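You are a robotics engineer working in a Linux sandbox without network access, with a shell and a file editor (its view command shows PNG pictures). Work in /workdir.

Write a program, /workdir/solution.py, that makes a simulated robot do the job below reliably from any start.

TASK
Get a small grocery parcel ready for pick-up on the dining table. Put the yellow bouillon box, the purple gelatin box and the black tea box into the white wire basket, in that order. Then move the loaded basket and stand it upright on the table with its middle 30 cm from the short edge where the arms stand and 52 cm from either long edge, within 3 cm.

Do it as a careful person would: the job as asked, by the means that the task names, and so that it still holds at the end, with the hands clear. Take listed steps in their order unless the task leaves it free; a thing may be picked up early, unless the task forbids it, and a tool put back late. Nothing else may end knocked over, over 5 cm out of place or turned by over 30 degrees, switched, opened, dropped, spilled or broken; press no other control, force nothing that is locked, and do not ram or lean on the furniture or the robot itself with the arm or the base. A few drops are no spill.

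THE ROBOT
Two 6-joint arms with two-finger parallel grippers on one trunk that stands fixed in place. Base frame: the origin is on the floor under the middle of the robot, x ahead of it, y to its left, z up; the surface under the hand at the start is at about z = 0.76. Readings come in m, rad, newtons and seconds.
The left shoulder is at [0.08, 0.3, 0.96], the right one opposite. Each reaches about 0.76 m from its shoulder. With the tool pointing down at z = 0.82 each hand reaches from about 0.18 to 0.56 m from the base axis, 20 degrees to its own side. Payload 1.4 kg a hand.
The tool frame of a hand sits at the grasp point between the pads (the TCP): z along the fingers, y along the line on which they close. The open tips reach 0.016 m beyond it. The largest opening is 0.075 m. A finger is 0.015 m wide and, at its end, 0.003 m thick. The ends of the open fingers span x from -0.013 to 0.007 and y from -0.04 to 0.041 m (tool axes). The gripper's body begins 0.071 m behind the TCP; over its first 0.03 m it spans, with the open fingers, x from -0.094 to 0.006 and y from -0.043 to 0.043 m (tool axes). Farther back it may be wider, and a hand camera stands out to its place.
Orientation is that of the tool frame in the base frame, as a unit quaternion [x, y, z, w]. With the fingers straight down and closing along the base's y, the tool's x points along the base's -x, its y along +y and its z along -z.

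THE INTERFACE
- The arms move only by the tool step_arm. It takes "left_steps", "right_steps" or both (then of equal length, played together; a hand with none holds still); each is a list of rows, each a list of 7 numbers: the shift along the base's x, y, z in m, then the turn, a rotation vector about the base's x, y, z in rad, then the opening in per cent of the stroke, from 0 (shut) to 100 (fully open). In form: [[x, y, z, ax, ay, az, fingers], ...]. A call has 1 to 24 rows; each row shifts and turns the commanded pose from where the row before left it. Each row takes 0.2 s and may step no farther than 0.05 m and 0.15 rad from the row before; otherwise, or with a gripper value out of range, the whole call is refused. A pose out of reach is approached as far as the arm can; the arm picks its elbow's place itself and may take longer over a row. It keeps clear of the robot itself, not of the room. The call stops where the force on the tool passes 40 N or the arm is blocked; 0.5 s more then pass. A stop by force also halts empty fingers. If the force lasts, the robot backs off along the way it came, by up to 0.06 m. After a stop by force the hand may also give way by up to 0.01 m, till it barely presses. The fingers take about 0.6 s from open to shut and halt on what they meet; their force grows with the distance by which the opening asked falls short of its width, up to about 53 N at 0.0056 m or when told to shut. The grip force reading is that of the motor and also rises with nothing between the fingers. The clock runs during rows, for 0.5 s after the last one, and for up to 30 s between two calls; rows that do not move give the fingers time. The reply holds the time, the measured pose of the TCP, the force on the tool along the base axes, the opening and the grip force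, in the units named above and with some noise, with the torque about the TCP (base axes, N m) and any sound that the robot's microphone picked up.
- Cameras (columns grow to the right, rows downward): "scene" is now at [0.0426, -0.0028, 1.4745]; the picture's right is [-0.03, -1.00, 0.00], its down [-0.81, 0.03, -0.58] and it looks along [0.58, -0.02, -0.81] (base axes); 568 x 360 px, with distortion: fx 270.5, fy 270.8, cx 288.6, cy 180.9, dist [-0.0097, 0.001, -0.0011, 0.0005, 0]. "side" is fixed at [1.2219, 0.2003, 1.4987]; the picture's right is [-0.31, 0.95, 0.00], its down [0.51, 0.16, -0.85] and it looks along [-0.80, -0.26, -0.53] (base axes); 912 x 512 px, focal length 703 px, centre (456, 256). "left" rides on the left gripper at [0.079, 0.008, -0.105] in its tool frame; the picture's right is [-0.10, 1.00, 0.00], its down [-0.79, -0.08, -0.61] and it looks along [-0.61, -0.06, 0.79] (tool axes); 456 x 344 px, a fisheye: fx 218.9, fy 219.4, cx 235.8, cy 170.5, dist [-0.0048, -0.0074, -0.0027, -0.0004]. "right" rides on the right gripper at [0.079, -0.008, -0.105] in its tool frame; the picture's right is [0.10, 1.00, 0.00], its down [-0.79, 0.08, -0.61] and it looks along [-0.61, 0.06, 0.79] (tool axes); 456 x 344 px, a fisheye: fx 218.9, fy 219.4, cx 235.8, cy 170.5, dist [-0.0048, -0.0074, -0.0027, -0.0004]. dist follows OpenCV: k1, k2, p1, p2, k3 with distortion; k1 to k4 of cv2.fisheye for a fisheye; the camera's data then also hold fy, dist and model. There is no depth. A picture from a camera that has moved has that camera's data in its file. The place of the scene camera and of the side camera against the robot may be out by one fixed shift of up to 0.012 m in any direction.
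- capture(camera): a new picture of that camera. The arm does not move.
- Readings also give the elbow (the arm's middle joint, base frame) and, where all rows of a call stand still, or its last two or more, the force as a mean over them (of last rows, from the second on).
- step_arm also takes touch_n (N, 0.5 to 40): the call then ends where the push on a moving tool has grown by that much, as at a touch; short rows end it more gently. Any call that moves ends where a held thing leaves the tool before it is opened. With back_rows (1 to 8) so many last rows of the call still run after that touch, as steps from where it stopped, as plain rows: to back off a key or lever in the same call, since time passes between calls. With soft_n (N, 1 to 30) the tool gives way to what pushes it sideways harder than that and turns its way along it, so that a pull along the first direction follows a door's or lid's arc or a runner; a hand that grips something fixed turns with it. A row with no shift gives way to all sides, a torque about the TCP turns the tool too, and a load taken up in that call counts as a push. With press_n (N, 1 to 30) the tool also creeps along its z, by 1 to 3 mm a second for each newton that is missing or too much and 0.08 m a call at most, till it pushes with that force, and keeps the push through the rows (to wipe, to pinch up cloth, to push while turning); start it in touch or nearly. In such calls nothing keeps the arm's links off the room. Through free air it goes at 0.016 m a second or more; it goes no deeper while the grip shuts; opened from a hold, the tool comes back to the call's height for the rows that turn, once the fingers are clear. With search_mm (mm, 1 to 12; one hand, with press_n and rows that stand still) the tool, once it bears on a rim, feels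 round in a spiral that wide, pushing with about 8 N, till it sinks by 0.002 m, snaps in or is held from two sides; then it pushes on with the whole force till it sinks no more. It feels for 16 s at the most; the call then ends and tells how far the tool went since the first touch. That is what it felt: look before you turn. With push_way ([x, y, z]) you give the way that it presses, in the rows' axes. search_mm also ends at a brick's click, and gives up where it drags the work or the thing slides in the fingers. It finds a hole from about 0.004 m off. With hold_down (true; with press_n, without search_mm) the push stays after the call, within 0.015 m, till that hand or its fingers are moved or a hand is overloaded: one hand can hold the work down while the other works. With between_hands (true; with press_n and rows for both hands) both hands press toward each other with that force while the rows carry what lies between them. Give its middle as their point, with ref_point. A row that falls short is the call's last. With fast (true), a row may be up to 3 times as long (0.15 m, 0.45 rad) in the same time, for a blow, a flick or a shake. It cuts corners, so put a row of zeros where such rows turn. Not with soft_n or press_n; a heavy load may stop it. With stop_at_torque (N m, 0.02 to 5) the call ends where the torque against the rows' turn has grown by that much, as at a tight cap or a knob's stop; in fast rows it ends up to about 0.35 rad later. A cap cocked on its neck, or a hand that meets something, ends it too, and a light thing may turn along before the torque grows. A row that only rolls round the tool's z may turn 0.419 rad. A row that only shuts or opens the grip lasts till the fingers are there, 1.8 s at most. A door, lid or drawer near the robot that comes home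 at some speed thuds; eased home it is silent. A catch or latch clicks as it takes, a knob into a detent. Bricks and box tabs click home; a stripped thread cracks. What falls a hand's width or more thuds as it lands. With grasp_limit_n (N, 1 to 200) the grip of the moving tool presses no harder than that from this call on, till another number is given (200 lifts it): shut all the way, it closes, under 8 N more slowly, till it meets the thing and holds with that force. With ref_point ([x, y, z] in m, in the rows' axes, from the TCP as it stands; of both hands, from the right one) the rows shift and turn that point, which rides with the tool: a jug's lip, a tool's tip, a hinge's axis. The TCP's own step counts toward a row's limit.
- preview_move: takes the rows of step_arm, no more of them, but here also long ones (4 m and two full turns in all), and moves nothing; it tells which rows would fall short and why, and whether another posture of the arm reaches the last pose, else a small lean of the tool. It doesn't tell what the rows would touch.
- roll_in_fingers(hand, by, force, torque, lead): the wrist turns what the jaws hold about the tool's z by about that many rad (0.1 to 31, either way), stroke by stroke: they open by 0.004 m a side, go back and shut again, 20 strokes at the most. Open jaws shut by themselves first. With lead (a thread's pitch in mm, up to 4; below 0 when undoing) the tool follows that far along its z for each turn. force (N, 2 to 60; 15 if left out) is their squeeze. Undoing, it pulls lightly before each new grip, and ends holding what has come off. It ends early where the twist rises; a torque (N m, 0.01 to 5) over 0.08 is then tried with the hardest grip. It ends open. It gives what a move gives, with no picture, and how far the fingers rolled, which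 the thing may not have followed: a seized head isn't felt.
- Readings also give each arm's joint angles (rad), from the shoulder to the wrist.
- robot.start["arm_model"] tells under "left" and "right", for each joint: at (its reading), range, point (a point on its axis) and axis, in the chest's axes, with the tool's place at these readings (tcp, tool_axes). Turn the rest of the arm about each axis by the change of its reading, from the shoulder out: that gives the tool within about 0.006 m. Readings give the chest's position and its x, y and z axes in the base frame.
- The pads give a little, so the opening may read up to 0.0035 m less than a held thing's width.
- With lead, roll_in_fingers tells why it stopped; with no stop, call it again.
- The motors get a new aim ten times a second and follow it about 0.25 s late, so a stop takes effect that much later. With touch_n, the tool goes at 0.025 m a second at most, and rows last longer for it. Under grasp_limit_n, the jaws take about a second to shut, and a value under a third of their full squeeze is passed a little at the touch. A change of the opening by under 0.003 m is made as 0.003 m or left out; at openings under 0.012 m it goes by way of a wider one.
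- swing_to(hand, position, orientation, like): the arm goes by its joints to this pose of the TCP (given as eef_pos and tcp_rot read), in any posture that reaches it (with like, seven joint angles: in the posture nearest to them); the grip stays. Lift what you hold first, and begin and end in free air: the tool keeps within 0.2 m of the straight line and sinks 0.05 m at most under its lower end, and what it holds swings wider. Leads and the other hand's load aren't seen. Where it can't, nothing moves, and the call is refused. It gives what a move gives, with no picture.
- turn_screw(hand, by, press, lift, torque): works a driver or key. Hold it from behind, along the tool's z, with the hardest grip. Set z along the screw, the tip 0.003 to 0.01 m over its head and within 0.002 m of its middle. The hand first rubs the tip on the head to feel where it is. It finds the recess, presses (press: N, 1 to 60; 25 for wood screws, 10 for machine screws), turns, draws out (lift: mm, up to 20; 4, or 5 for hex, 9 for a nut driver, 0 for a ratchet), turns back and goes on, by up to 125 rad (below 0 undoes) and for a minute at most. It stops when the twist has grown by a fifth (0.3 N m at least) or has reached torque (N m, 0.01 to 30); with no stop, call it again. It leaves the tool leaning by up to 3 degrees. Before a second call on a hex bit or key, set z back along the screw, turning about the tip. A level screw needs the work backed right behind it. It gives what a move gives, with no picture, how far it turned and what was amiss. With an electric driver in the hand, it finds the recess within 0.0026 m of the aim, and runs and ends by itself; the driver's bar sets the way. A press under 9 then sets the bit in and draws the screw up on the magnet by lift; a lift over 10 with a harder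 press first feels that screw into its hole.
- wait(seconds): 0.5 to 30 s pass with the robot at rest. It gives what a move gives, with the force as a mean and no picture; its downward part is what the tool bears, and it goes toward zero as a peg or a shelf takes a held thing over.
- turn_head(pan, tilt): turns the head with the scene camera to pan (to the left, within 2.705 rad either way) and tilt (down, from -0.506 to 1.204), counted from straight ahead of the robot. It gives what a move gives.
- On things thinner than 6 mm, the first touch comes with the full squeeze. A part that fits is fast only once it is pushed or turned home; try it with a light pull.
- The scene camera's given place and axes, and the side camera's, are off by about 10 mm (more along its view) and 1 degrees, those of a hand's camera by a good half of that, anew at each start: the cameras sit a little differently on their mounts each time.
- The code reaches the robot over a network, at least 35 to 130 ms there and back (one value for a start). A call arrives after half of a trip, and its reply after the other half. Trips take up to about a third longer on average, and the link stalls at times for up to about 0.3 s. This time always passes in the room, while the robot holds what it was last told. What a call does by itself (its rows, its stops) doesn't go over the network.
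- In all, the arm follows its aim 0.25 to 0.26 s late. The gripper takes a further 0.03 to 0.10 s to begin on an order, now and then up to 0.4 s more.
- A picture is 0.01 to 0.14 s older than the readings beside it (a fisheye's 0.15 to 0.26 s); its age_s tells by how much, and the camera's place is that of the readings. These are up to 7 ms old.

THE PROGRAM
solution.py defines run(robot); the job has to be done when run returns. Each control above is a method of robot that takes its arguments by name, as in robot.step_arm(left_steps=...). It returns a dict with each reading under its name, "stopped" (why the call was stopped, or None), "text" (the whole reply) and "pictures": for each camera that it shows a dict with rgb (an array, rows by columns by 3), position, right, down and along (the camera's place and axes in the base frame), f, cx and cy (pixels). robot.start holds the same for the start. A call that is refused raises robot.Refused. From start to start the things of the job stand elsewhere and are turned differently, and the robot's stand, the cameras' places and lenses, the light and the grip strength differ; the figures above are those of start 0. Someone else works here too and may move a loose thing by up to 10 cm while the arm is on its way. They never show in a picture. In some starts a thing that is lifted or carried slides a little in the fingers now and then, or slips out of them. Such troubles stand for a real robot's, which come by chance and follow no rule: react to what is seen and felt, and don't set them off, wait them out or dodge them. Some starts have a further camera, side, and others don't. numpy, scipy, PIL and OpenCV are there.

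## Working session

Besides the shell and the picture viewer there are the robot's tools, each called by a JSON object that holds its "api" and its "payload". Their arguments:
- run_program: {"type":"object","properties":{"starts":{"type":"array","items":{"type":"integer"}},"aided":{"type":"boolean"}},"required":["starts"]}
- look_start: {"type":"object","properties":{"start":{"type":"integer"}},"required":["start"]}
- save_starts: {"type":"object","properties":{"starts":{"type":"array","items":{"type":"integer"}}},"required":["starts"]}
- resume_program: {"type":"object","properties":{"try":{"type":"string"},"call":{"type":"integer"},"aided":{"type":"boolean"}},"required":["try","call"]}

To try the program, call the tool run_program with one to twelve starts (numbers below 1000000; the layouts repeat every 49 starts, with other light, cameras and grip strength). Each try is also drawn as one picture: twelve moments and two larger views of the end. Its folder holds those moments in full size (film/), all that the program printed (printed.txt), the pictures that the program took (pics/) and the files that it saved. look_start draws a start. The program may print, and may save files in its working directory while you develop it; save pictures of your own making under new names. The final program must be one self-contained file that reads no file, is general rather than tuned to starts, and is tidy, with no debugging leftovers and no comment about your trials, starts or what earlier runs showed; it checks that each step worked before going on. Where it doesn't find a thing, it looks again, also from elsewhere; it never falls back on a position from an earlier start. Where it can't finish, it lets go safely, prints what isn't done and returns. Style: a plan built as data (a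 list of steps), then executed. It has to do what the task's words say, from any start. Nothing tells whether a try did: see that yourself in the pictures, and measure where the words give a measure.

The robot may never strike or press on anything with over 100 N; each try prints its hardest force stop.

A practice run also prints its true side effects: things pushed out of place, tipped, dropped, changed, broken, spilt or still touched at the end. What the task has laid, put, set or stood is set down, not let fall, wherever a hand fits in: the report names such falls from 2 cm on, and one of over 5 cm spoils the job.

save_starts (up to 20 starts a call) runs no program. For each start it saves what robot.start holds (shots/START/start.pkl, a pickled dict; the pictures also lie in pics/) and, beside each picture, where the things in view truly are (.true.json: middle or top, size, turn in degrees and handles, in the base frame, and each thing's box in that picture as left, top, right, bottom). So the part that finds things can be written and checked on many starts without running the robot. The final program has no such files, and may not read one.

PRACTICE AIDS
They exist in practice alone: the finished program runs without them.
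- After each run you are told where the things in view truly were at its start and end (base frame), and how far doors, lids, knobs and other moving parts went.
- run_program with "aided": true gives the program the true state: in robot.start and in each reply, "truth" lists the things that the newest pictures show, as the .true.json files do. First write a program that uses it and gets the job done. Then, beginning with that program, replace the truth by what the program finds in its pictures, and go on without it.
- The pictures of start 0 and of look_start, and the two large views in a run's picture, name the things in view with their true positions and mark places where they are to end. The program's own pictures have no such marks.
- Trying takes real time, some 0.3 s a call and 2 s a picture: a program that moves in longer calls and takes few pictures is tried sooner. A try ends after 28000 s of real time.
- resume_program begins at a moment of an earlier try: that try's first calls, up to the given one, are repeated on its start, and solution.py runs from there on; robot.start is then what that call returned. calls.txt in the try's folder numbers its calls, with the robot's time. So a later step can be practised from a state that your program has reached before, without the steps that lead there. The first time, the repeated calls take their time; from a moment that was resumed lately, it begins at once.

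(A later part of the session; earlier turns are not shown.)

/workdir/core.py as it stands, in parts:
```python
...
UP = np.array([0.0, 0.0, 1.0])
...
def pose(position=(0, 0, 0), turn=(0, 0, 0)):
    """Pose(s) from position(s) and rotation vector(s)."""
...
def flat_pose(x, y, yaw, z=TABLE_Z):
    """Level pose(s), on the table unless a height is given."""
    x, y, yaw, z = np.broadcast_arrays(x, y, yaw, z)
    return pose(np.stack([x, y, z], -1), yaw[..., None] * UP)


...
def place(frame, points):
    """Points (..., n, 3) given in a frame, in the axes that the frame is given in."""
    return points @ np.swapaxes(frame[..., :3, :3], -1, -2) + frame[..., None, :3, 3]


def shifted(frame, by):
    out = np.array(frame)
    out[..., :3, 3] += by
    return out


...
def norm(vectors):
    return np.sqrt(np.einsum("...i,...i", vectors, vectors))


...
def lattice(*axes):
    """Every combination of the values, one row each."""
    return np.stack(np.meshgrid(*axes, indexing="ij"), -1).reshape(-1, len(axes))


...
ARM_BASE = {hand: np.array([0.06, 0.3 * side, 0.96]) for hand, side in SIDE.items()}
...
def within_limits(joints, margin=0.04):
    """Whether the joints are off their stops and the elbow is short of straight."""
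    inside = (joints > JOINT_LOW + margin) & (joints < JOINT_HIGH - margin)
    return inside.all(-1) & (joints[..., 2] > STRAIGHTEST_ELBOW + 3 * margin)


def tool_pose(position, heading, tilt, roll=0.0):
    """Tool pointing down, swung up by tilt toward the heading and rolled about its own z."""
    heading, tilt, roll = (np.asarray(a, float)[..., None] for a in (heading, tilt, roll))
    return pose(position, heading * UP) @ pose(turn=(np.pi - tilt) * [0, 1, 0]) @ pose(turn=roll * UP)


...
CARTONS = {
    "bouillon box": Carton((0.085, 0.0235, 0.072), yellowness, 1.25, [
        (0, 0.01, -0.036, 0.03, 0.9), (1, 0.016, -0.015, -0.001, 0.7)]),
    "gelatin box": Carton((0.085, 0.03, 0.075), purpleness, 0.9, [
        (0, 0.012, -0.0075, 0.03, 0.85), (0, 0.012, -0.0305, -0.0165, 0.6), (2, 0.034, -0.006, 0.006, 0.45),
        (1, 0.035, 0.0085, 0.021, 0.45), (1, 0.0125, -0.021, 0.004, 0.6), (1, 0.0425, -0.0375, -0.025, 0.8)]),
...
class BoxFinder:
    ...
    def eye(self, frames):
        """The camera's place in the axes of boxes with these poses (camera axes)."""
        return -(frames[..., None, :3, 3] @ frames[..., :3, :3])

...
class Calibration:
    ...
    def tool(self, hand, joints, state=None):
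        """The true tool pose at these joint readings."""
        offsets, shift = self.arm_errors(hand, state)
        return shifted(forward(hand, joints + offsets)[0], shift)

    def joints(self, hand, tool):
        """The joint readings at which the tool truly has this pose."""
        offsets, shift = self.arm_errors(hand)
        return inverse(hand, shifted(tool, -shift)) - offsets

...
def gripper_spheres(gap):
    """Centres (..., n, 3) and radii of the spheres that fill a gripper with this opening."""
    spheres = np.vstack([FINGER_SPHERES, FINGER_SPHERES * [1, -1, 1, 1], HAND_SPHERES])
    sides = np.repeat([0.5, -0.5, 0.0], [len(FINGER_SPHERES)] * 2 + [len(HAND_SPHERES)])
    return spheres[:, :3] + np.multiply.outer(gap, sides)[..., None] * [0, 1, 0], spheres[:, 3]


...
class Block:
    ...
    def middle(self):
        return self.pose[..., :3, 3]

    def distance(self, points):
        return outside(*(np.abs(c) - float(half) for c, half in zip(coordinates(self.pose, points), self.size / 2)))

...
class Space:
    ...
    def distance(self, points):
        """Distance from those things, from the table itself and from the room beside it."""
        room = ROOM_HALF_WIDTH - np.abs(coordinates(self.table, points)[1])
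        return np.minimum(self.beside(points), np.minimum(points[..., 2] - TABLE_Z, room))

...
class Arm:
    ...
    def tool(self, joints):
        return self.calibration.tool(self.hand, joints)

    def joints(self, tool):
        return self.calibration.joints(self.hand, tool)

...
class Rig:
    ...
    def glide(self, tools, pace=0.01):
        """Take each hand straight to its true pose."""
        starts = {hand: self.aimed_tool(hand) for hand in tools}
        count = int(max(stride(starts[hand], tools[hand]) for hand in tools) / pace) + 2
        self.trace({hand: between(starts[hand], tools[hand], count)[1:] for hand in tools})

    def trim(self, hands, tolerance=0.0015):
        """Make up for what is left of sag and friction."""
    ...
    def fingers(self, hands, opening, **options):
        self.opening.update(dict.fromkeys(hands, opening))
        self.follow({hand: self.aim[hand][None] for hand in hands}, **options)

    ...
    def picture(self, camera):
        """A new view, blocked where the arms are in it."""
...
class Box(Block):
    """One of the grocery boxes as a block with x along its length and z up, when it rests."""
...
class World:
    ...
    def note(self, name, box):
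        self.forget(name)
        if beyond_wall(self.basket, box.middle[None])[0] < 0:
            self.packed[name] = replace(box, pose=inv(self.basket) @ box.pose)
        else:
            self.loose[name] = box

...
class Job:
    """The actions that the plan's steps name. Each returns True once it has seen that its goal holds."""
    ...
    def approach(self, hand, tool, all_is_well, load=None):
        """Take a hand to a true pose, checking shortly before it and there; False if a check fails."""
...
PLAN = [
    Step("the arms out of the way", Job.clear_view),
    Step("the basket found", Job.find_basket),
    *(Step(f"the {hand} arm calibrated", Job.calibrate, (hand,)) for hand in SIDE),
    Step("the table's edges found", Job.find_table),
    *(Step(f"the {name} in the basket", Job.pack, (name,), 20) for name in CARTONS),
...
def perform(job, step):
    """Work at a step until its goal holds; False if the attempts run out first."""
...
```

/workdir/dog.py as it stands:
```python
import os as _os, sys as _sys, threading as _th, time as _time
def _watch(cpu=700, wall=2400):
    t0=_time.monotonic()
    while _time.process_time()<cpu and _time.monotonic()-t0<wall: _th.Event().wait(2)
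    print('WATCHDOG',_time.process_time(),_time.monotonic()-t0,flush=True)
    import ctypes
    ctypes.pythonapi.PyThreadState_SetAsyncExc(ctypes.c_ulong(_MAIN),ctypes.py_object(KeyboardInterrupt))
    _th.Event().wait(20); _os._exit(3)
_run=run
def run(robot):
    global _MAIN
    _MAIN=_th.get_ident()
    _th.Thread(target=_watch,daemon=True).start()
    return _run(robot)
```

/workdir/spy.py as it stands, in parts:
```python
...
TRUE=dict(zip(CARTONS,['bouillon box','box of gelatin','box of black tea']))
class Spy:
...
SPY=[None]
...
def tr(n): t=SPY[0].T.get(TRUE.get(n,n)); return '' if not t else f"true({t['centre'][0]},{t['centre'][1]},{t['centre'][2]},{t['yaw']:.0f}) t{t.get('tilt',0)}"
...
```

```bash
cd /workdir && cat e4.py | head -70; ls runs | head -30; for d in runs/011_start*; do echo == $d; cut -c1-160 $d/printed.txt | head -30; done
```

```text
def run(robot):
    job=Job(Spy(robot)); g=job.rig; n=NAMES[2]; h='right'; a=g.arms[h]
    try:
        g.glide({hand: shifted(g.tool(hand), (0.965 - g.tool(hand)[2, 3]) * UP) for hand in SIDE}, 0.03)
        for hand in SIDE: g.travel(hand, [g.aim[hand], PARKED], 0.04)
        g.calibration.relocate(g.picture('scene')); job.world.look('scene'); g.fingers([h],0.,grasp_limit_n=16)
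        for along,depth,ang in ((0,.015,0),(.04,.02,0),(-.04,.03,.5)):
            b=job.world.boxes[n]; out=(b.middle-ARM_BASE[h])*[1,1,0]; out/=norm(out)
            p=b.middle+.0375*UP+along*b.pose[:3,0]+.015*b.pose[:3,1]*np.sign(b.pose[:3,1]@out); way=-(pose(turn=ang*UP)[:3,:3]@out)
            for tilt in np.radians(np.arange(15,70,5)):
                T=tool_pose(p,np.arctan2(out[1],out[0]),tilt)@pose((-.004,0,-.016))
                if within_limits(a.joints(np.array([shifted(T,.04*UP),shifted(T,-depth*UP)])),.07).all(): break
            print('drag',along,depth,'tilt',np.degrees(tilt).round(),tr(n)); job.hover(h,shifted(T,.03*UP)); g.glide({h:shifted(T,-depth*UP)},.005); o=g.tool(h)[:3,3]
            for k in range(4):
                if k: g.glide({h:shifted(T,-depth*UP+way*.02*k)},.005)
                g.picture(h); print('  ',((g.tool(h)[:3,3]-o)*1000).round(),((g.tool(h)-T)[2,3]*1000).round(),g.reading[h+'_wrist_force'],tr(n))
                if SPY[0].T[n]['tilt']>8: break
            g.glide({h:shifted(g.tool(h),.04*UP)}); job.world.boxes[n]=None; del job.world.boxes[n]; job.world.look(h)
    except (Trouble,Fallen) as e: print('END',e)
004_start0
004_start10
004_start7
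005_start0
006_start1
007_start0
007_start10
007_start7
008_start16
008_start25
008_start31
009_start10
009_start2
009_start25
010_start0
010_start1
010_start12
010_start13
010_start29
010_start32
010_start4
010_start41
010_start48
010_start6
010_start7
010_start9
011_start13
011_start26
011_start62
012_start0
== runs/011_start13
drag 0 0.015 tilt 40.0 (0.653,-0.372,102) z0.797 t0
   [0. 0. 0.] 7.0 [0.8, -0.6, 4.2] (0.657,-0.371,102) z0.799 t4
   [-10.   0.   1.] 8.0 [6.3, -0.9, 2.4] (0.65,-0.372,103) z0.797 t0
   [-30.   3.   0.] 7.0 [6.5, -0.8, 2.1] (0.632,-0.37,105) z0.797 t0
   [-49.   3.  -0.] 7.0 [7.4, -0.8, 3.7] (0.614,-0.369,106) z0.797 t0
drag 0.04 0.02 tilt 25.0 (0.609,-0.368,106) z0.797 t0
   [0. 0. 0.] 4.0 [7.9, 0.7, 8.3] (0.615,-0.366,106) z0.801 t8
   [-11.  -1.  -0.] 4.0 [5.2, -0.6, 5.0] (0.61,-0.368,106) z0.797 t0
   [-20.   0.  -0.] 4.0 [5.6, -1.8, 4.0] (0.603,-0.367,108) z0.797 t0
   [-39.   3.  -1.] 4.0 [6.4, -0.8, 3.9] (0.59,-0.364,113) z0.797 t0
drag -0.04 0.03 tilt 30.0 (0.588,-0.363,114) z0.797 t0
   [0. 0. 0.] 4.0 [1.9, 0.6, 6.9] (0.597,-0.361,114) z0.803 t12
== runs/011_start26
drag 0 0.015 tilt 40.0 (0.677,-0.322,73) z0.797 t0
   [0. 0. 0.] 15.0 [5.6, 0.3, 4.6] (0.68,-0.322,73) z0.799 t3
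   [-17.   3.   1.] 16.0 [8.6, -0.6, 3.1] (0.668,-0.321,73) z0.797 t0
   [-36.   4.  -0.] 15.0 [8.0, -1.3, 3.3] (0.65,-0.319,73) z0.797 t0
   [-55.   4.  -0.] 15.0 [8.2, -0.3, 2.5] (0.631,-0.318,73) z0.797 t0
drag 0.04 0.02 tilt 35.0 (0.626,-0.318,73) z0.797 t0
   [0. 0. 0.] 12.0 [-0.5, -0.6, 5.1] (0.632,-0.319,73) z0.801 t8
   [-15.   3.   2.] 14.0 [6.0, -0.5, 4.1] (0.623,-0.318,74) z0.797 t0
   [-34.   2.  -0.] 12.0 [6.2, -0.8, 3.9] (0.606,-0.319,76) z0.797 t0
   [-53.   3.   1.] 13.0 [5.2, -1.3, 2.8] (0.593,-0.319,80) z0.797 t0
drag -0.04 0.03 tilt 25.0 (0.59,-0.32,82) z0.797 t0
   [0. 0. 0.] 5.0 [2.7, 0.1, 14.4] (0.591,-0.32,82) z0.797 t0
   [-3. -2.  2.] 7.0 [5.4, 1.2, 9.7] (0.592,-0.32,82) z0.797 t0
   [-4. -4.  4.] 8.0 [4.2, 1.8, 8.1] (0.592,-0.321,82) z0.797 t0
   [-11. -21.   6.] 11.0 [5.3, 0.6, 6.3] (0.589,-0.331,82) z0.808 t11
== runs/011_start62
drag 0 0.015 tilt 40.0 (0.653,-0.372,102) z0.797 t0
   [0. 0. 0.] 7.0 [-1.8, -0.5, 3.5] (0.655,-0.372,103) z0.798 t1
   [-10.   2.   1.] 8.0 [6.4, -0.2, 2.5] (0.648,-0.371,103) z0.797 t0
   [-30.   5.   0.] 7.0 [4.7, -0.1, 3.4] (0.632,-0.37,104) z0.797 t0
   [-50.   6.   0.] 7.0 [5.0, -2.1, 1.9] (0.615,-0.368,103) z0.797 t0
drag 0.04 0.02 tilt 25.0 (0.613,-0.368,104) z0.797 t0
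   [0. 0. 0.] 4.0 [-2.9, 0.5, 7.0] (0.615,-0.367,104) z0.798 t2
   [-4. -1.  1.] 4.0 [5.2, -1.1, 5.3] (0.613,-0.367,103) z0.797 t0
   [-15.   2.   1.] 4.0 [6.3, -0.4, 4.0] (0.606,-0.366,106) z0.797 t0
   [-36.   5.   1.] 4.0 [6.4, -1.1, 4.1] (0.589,-0.362,111) z0.797 t0
drag -0.04 0.03 tilt 30.0 (0.588,-0.361,112) z0.797 t0
   [0. 0. 0.] 4.0 [-3.3, 1.7, 6.7] (0.596,-0.359,112) z0.803 t12
```

```bash
cd /workdir && cat src/c_xcal.py; cat ds.py ov.py; cat build.sh
```

```text
# ---------------------------------------------------------------------------- calibration


def finger_edges():
    """Points along the outline of the open fingers (tool frame), and the way that it runs at each."""
    inner = np.array([(-0.0134, 0.0382, 0.01), (-0.0314, 0.0392, -0.01), (-0.0494, 0.0405, -0.03)])
    outer = np.c_[[0.006] * 6, [0.0574, 0.0532, 0.0489, 0.045, 0.0433, 0.0414], np.linspace(-0.04, 0.01, 6)]
    runs = [pair for line in (inner, outer, inner[::-1] * [1, -1, 1], outer[::-1] * [1, -1, 1])
            for pair in zip(line, line[1:])]
    rows = np.array([np.r_[start + share * (end - start), (end - start) / norm(end - start)]
                     for start, end in runs for share in np.linspace(0.125, 0.875, 4)])
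    return rows[:, :3], rows[:, 3:]


def match_fingers(view, tool, reach):
    """For each point on the fingers' outline, the nearest step from dark to light."""
    scan = Scan(view, tool, *finger_edges(), reach)
    step = scan.profile(view.gray, 1) - scan.profile(view.gray, -1)
    scan.seen[:] = True
    return scan.settle(step, step > 8, step)


class Calibration:
    """A Kalman filter over the errors of the arms and cameras and the basket's place.

    Per arm: six joint offsets, a shift of the whole arm and the pose error of its camera.
    """
    PARTS = {"left": slice(0, 15), "right": slice(15, 30), "scene": slice(30, 36), "basket": slice(36, 39)}
    ARM_SIGMA = np.r_[np.radians([0.7, 0.6, 0.7, 3.5, 3.5, 3.5]), [0.005] * 3,
                      0.004, 0.004, 0.01, np.radians([0.6, 0.6, 0.4])]
    SCENE_SIGMA = np.r_[0.009, 0.009, 0.016, np.radians([1.0, 1.0, 0.7])]
    PICTURE_SIGMA = np.r_[[0.0008] * 3, np.radians([0.18] * 3)]

    def __init__(self):
        self.state = np.zeros(39)
        self.covariance = np.diag(np.r_[self.ARM_SIGMA, self.ARM_SIGMA, self.SCENE_SIGMA, 1, 1, 1] ** 2)

    def arm_errors(self, hand, state=None):
        """Joint offsets, and the shift that goes with them."""
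        errors = (self.state if state is None else state)[self.PARTS[hand]]
        at_home = forward(hand, np.array([HOME_JOINTS, HOME_JOINTS + errors[:6]]))[0][:, :3, 3]
        return errors[:6], errors[6:9] + at_home[0] - at_home[1]

    def tool(self, hand, joints, state=None):
        """The true tool pose at these joint readings."""
        offsets, shift = self.arm_errors(hand, state)
        return shifted(forward(hand, joints + offsets)[0], shift)

    def joints(self, hand, tool):
        """The joint readings at which the tool truly has this pose."""
        offsets, shift = self.arm_errors(hand)
        return inverse(hand, shifted(tool, -shift)) - offsets

    def camera(self, view, state=None):
        """The true pose of the camera that took a picture."""
        error = (self.state if state is None else state)[self.PARTS[view.camera]][-6:]
        mounted = view.given @ pose(error[:3], error[3:])
        if view.camera not in SIDE:
            return mounted
        return self.tool(view.camera, view.joints, state) @ inv(forward(view.camera, view.joints)[0]) @ mounted

    def basket(self, state=None):
        return flat_pose(*(self.state if state is None else state)[self.PARTS["basket"]])

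    def loosen_basket(self, shift, turn):
        """Allow for the basket having moved by about this much."""
        self.covariance[self.PARTS["basket"], self.PARTS["basket"]] += np.diag([shift, shift, turn]) ** 2

    def move_basket(self, basket, shift, turn):
        self.state[self.PARTS["basket"]] = basket[0, 3], basket[1, 3], yaw_of(basket)
        self.loosen_basket(shift, turn)

    def snapshot(self):
        return self.state.copy(), self.covariance.copy()

    def restore(self, snapshot):
        self.state, self.covariance = snapshot

    def linearise(self, view, thing, sighted, state):
        """Miss of a thing's expected pose from its sighted one, the derivative, and the picture's own noise."""
        miss, slope = jacobian(lambda x: twist(inv(sighted) @ inv(self.camera(view, x)) @ thing(x)), state)
        wobble = jacobian(lambda x: twist(inv(sighted) @ pose(x[:3], x[3:]) @ sighted), np.zeros(6))[1]
        wobble = wobble * self.PICTURE_SIGMA * (1 if view.camera in SIDE and thing == self.basket else 0.3)
        return miss, slope, wobble @ wobble.T

    def expect(self, view, thing):
        """A thing's pose in a camera's axes, and its covariance."""
        expected = inv(self.camera(view)) @ thing(self.state)
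        _, slope, noise = self.linearise(view, thing, expected, self.state)
        return expected, slope @ self.covariance @ slope.T + noise

    def absorb(self, view, thing, sighting):
        """Update the filter with a sighting, unless it contradicts what is known."""
        state = self.state
        for _ in range(3):
            miss, slope, noise = self.linearise(view, thing, sighting.pose, state)
            miss = miss + slope @ (self.state - state)
            total = slope @ self.covariance @ slope.T + noise + inv(sighting.information + np.eye(6))
            gain = self.covariance @ slope.T @ inv(total)
            state = self.state - gain @ miss
        if miss @ np.linalg.solve(total, miss) > 45:
            return False
        self.state, self.covariance = state, self.covariance - gain @ total @ gain.T
        return True

    def track(self, view):
        """Learn from a picture that shows the basket where it is believed to be."""
        sighting = track_basket(view, *self.expect(view, self.basket))
        return is_basket(sighting) and self.absorb(view, self.basket, sighting)

    def relocate(self, view):
        """Find the basket in a picture wherever it stands."""
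        sighting, before = search_basket(view), self.snapshot()
        self.move_basket(self.camera(view) @ sighting.pose, 0.2, 1.0)
        found = is_basket(sighting) and self.absorb(view, self.basket, sighting)
        if not found:
            self.restore(before)
        return found

    def learn_fingers(self, views):
        """Learn how a hand's camera sits from its open fingers, which stand out in the mean of its pictures."""
        view = copy.copy(views[0])
        view.gray = np.mean([each.gray for each in views], 0)
        tool = functools.partial(self.tool, view.camera, view.joints)
        sighting = fit_lines(view, match_fingers, *self.expect(view, tool))
        return sighting.share > 0.6 and self.absorb(view, tool, sighting)


from common import *; from core import *
NAMES=['bouillon box','box of gelatin','box of black tea']
RUNS=[r for r in sorted(os.listdir('runs')) if r.startswith('010')]
def tblock(t): return Block(flat_pose(*t['centre'][:2],np.radians(t['yaw']),t['centre'][2]),np.array(t['size']))
MINE=dict(zip(NAMES,CARTONS))
def err(T,t):
    b=tblock(t); return np.r_[(T-b.pose)[:3,3]*1000,np.degrees(wrap(yaw_of(T)-yaw_of(b.pose),np.pi))]
def outline(im,v,T,size,col=(0,255,0),k=1):
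    C=lattice([-1,1],[-1,1],[-1,1])*size/2
    for i in range(8):
        for j in range(i):
            if (C[i]!=C[j]).sum()==1:
                px,ok=v.pixels(place(inv(v.pose)@T,np.linspace(C[i],C[j],6))); cv2.polylines(im,[np.round(((px+.5)*k-.5)*8).astype(np.int32)],False,col,1,cv2.LINE_AA,3)
def mask(v,r,cal,basket=None,others=()):
    B=[b for h in SIDE for b in Arm(h,cal).bodies(np.delete(r[h+'_joint angles'],2),r[h+'_finger_gap'])[:3 if h==v.camera else None]]
    return v.behind(B+[o.corners() for o in others],() if basket is None else wire_rods(basket))
def tbasket(T): b=T['freezer basket']; return flat_pose(*b['centre'][:2],np.radians(b['yaw']))
def ttable(t): p=t.get('top') or t['centre']; return flat_pose(p[0],p[1],np.radians(t['yaw']+90))@pose((-.72,0,0))
from ds import *
import sys
run=sys.argv[1]; ids=list(map(int,sys.argv[2].split(','))); k=float(sys.argv[4]) if len(sys.argv)>4 else 1
c,vs,log=views(run); S=pickle.load(open(f'runs/{run}/states.pkl','rb')); ims=[]
for v in vs:
    if v.i not in ids: continue
    c.state=S[min([j for j in S if j>v.i] or [v.i])]; v.pose=c.camera(v)
    im=cv2.resize(np.clip(255*(v.rgb/255)**.7,0,255).astype(np.uint8),None,fx=k,fy=k,interpolation=cv2.INTER_CUBIC)
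    for n in NAMES:
        if n in v.truth: b=tblock(v.truth[n]); outline(im,v,b.pose,b.size,k=k)
    cv2.putText(im,f'{v.i} {v.camera}',(5,15),0,.5,(0,255,0),1); ims.append(im)
save('m.png',grid(ims,int(sys.argv[3])))
cd /workdir; cat src/a_geometry.py src/b_camera.py src/c_boxes.py src/c_table.py src/c_xcal.py src/d_space.py src/e_plans.py src/f_rig.py src/g_world.py src/h_job.py > core.py
if [ "$1" = final ]; then cp core.py solution.py; else cat core.py spy.py dog.py > solution.py; fi
```

```bash
cd /workdir && cat > e6.py <<'E'

def run(robot):
    spy=SPY[0]=Spy(robot); job=Job(spy); g=job.rig; w=job.world; h='right'; a=g.arms[h]; n='tea box'
    def tb(n):
        t=spy.T[TRUE[n]]; return Box(flat_pose(*t['centre'][:2],np.radians(t['yaw']),t['centre'][2]),np.array(t['size']),np.eye(4))
    for step in (PLAN[0],PLAN[1],PLAN[3]): perform(job,step)
    w.table=flat_pose(.62,-.02,0); g.picture('scene')
    for tilt,roll,gap in ((60,0,0),(52,0,0),(55,-.5,0),(55,-1.,0),(52,-1.57,.075),(45,-1.57,.04),(50,-1.57,0)):
      try:
        for m in CARTONS: w.note(m,tb(m))
        b=tb(n); out=(b.middle-ARM_BASE[h])*[1,1,0]; out/=norm(out); way=-out
        R=tool_pose(b.middle+.0375*UP+.004*out,np.arctan2(out[1],out[0]),np.radians(tilt),roll)
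        tips=lattice([-.009,.006],[-gap/2-.003,-gap/2,gap/2,gap/2+.003],[.016])
        if gap: tips=tips[(tips@R[:3,:3].T)[:,2]>0.016*R[2,2]]
        tip=tips[(tips@R[:3,:3].T)[:,2].argmin()]*[1,1 if gap or roll else 0,1]
        T=R@pose(-tip); print('--',tilt,roll,gap,'r',norm(b.middle[:2]-ARM_BASE[h][:2]).round(3),tr(n))
        if not within_limits(a.joints(np.array([shifted(T,.04*UP),shifted(T,-.015*UP)])),.02).all(): print('unreachable'); continue
        if gap==.04:
            T=shifted(T,0*UP)
        c,r=gripper_spheres(gap); room=(b.distance(place(T,c))-r)
        if room.min()<-.006: print('fouls',room.min()); continue
        g.fingers([h],gap,grasp_limit_n=16)
        job.approach(h,shifted(T,.04*UP),lambda _:True)
        g.glide({h:shifted(T,.003*UP)}); g.trim([h]); o=g.tool(h)[:3,3]; o0=b.middle
        def rep(tag):
            g.picture(h); t=spy.T[TRUE[n]]
            print('  ',tag,'tool',((g.tool(h)[:3,3]-o)*1000).round(),'box',((np.array(t['centre'])-o0)*1000).round(),t['yaw'],'t',t['tilt'],g.reading[h+'_wrist_force'],flush=True)
            return t['tilt']>10
        rep('over')
        for k,(s,d) in enumerate(((.01,.015),(.025,.015),(.04,.015),(.02,.015),(-.005,.015))):
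            g.glide({h:shifted(T,way*s-d*UP)},.005)
            if rep(s): break
            if k==2 and (tb(n).middle-o0)@way<.012: break
        g.glide({h:shifted(T,.04*UP+way*.01)}); rep('up')
        if spy.T[TRUE[n]]['tilt']>10: break
      except Trouble as e: print('TROUBLE',e)
E
cat core.py spy.py e6.py dog.py > solution.py; python3 -c "import solution"
```

```text
(no output)
```

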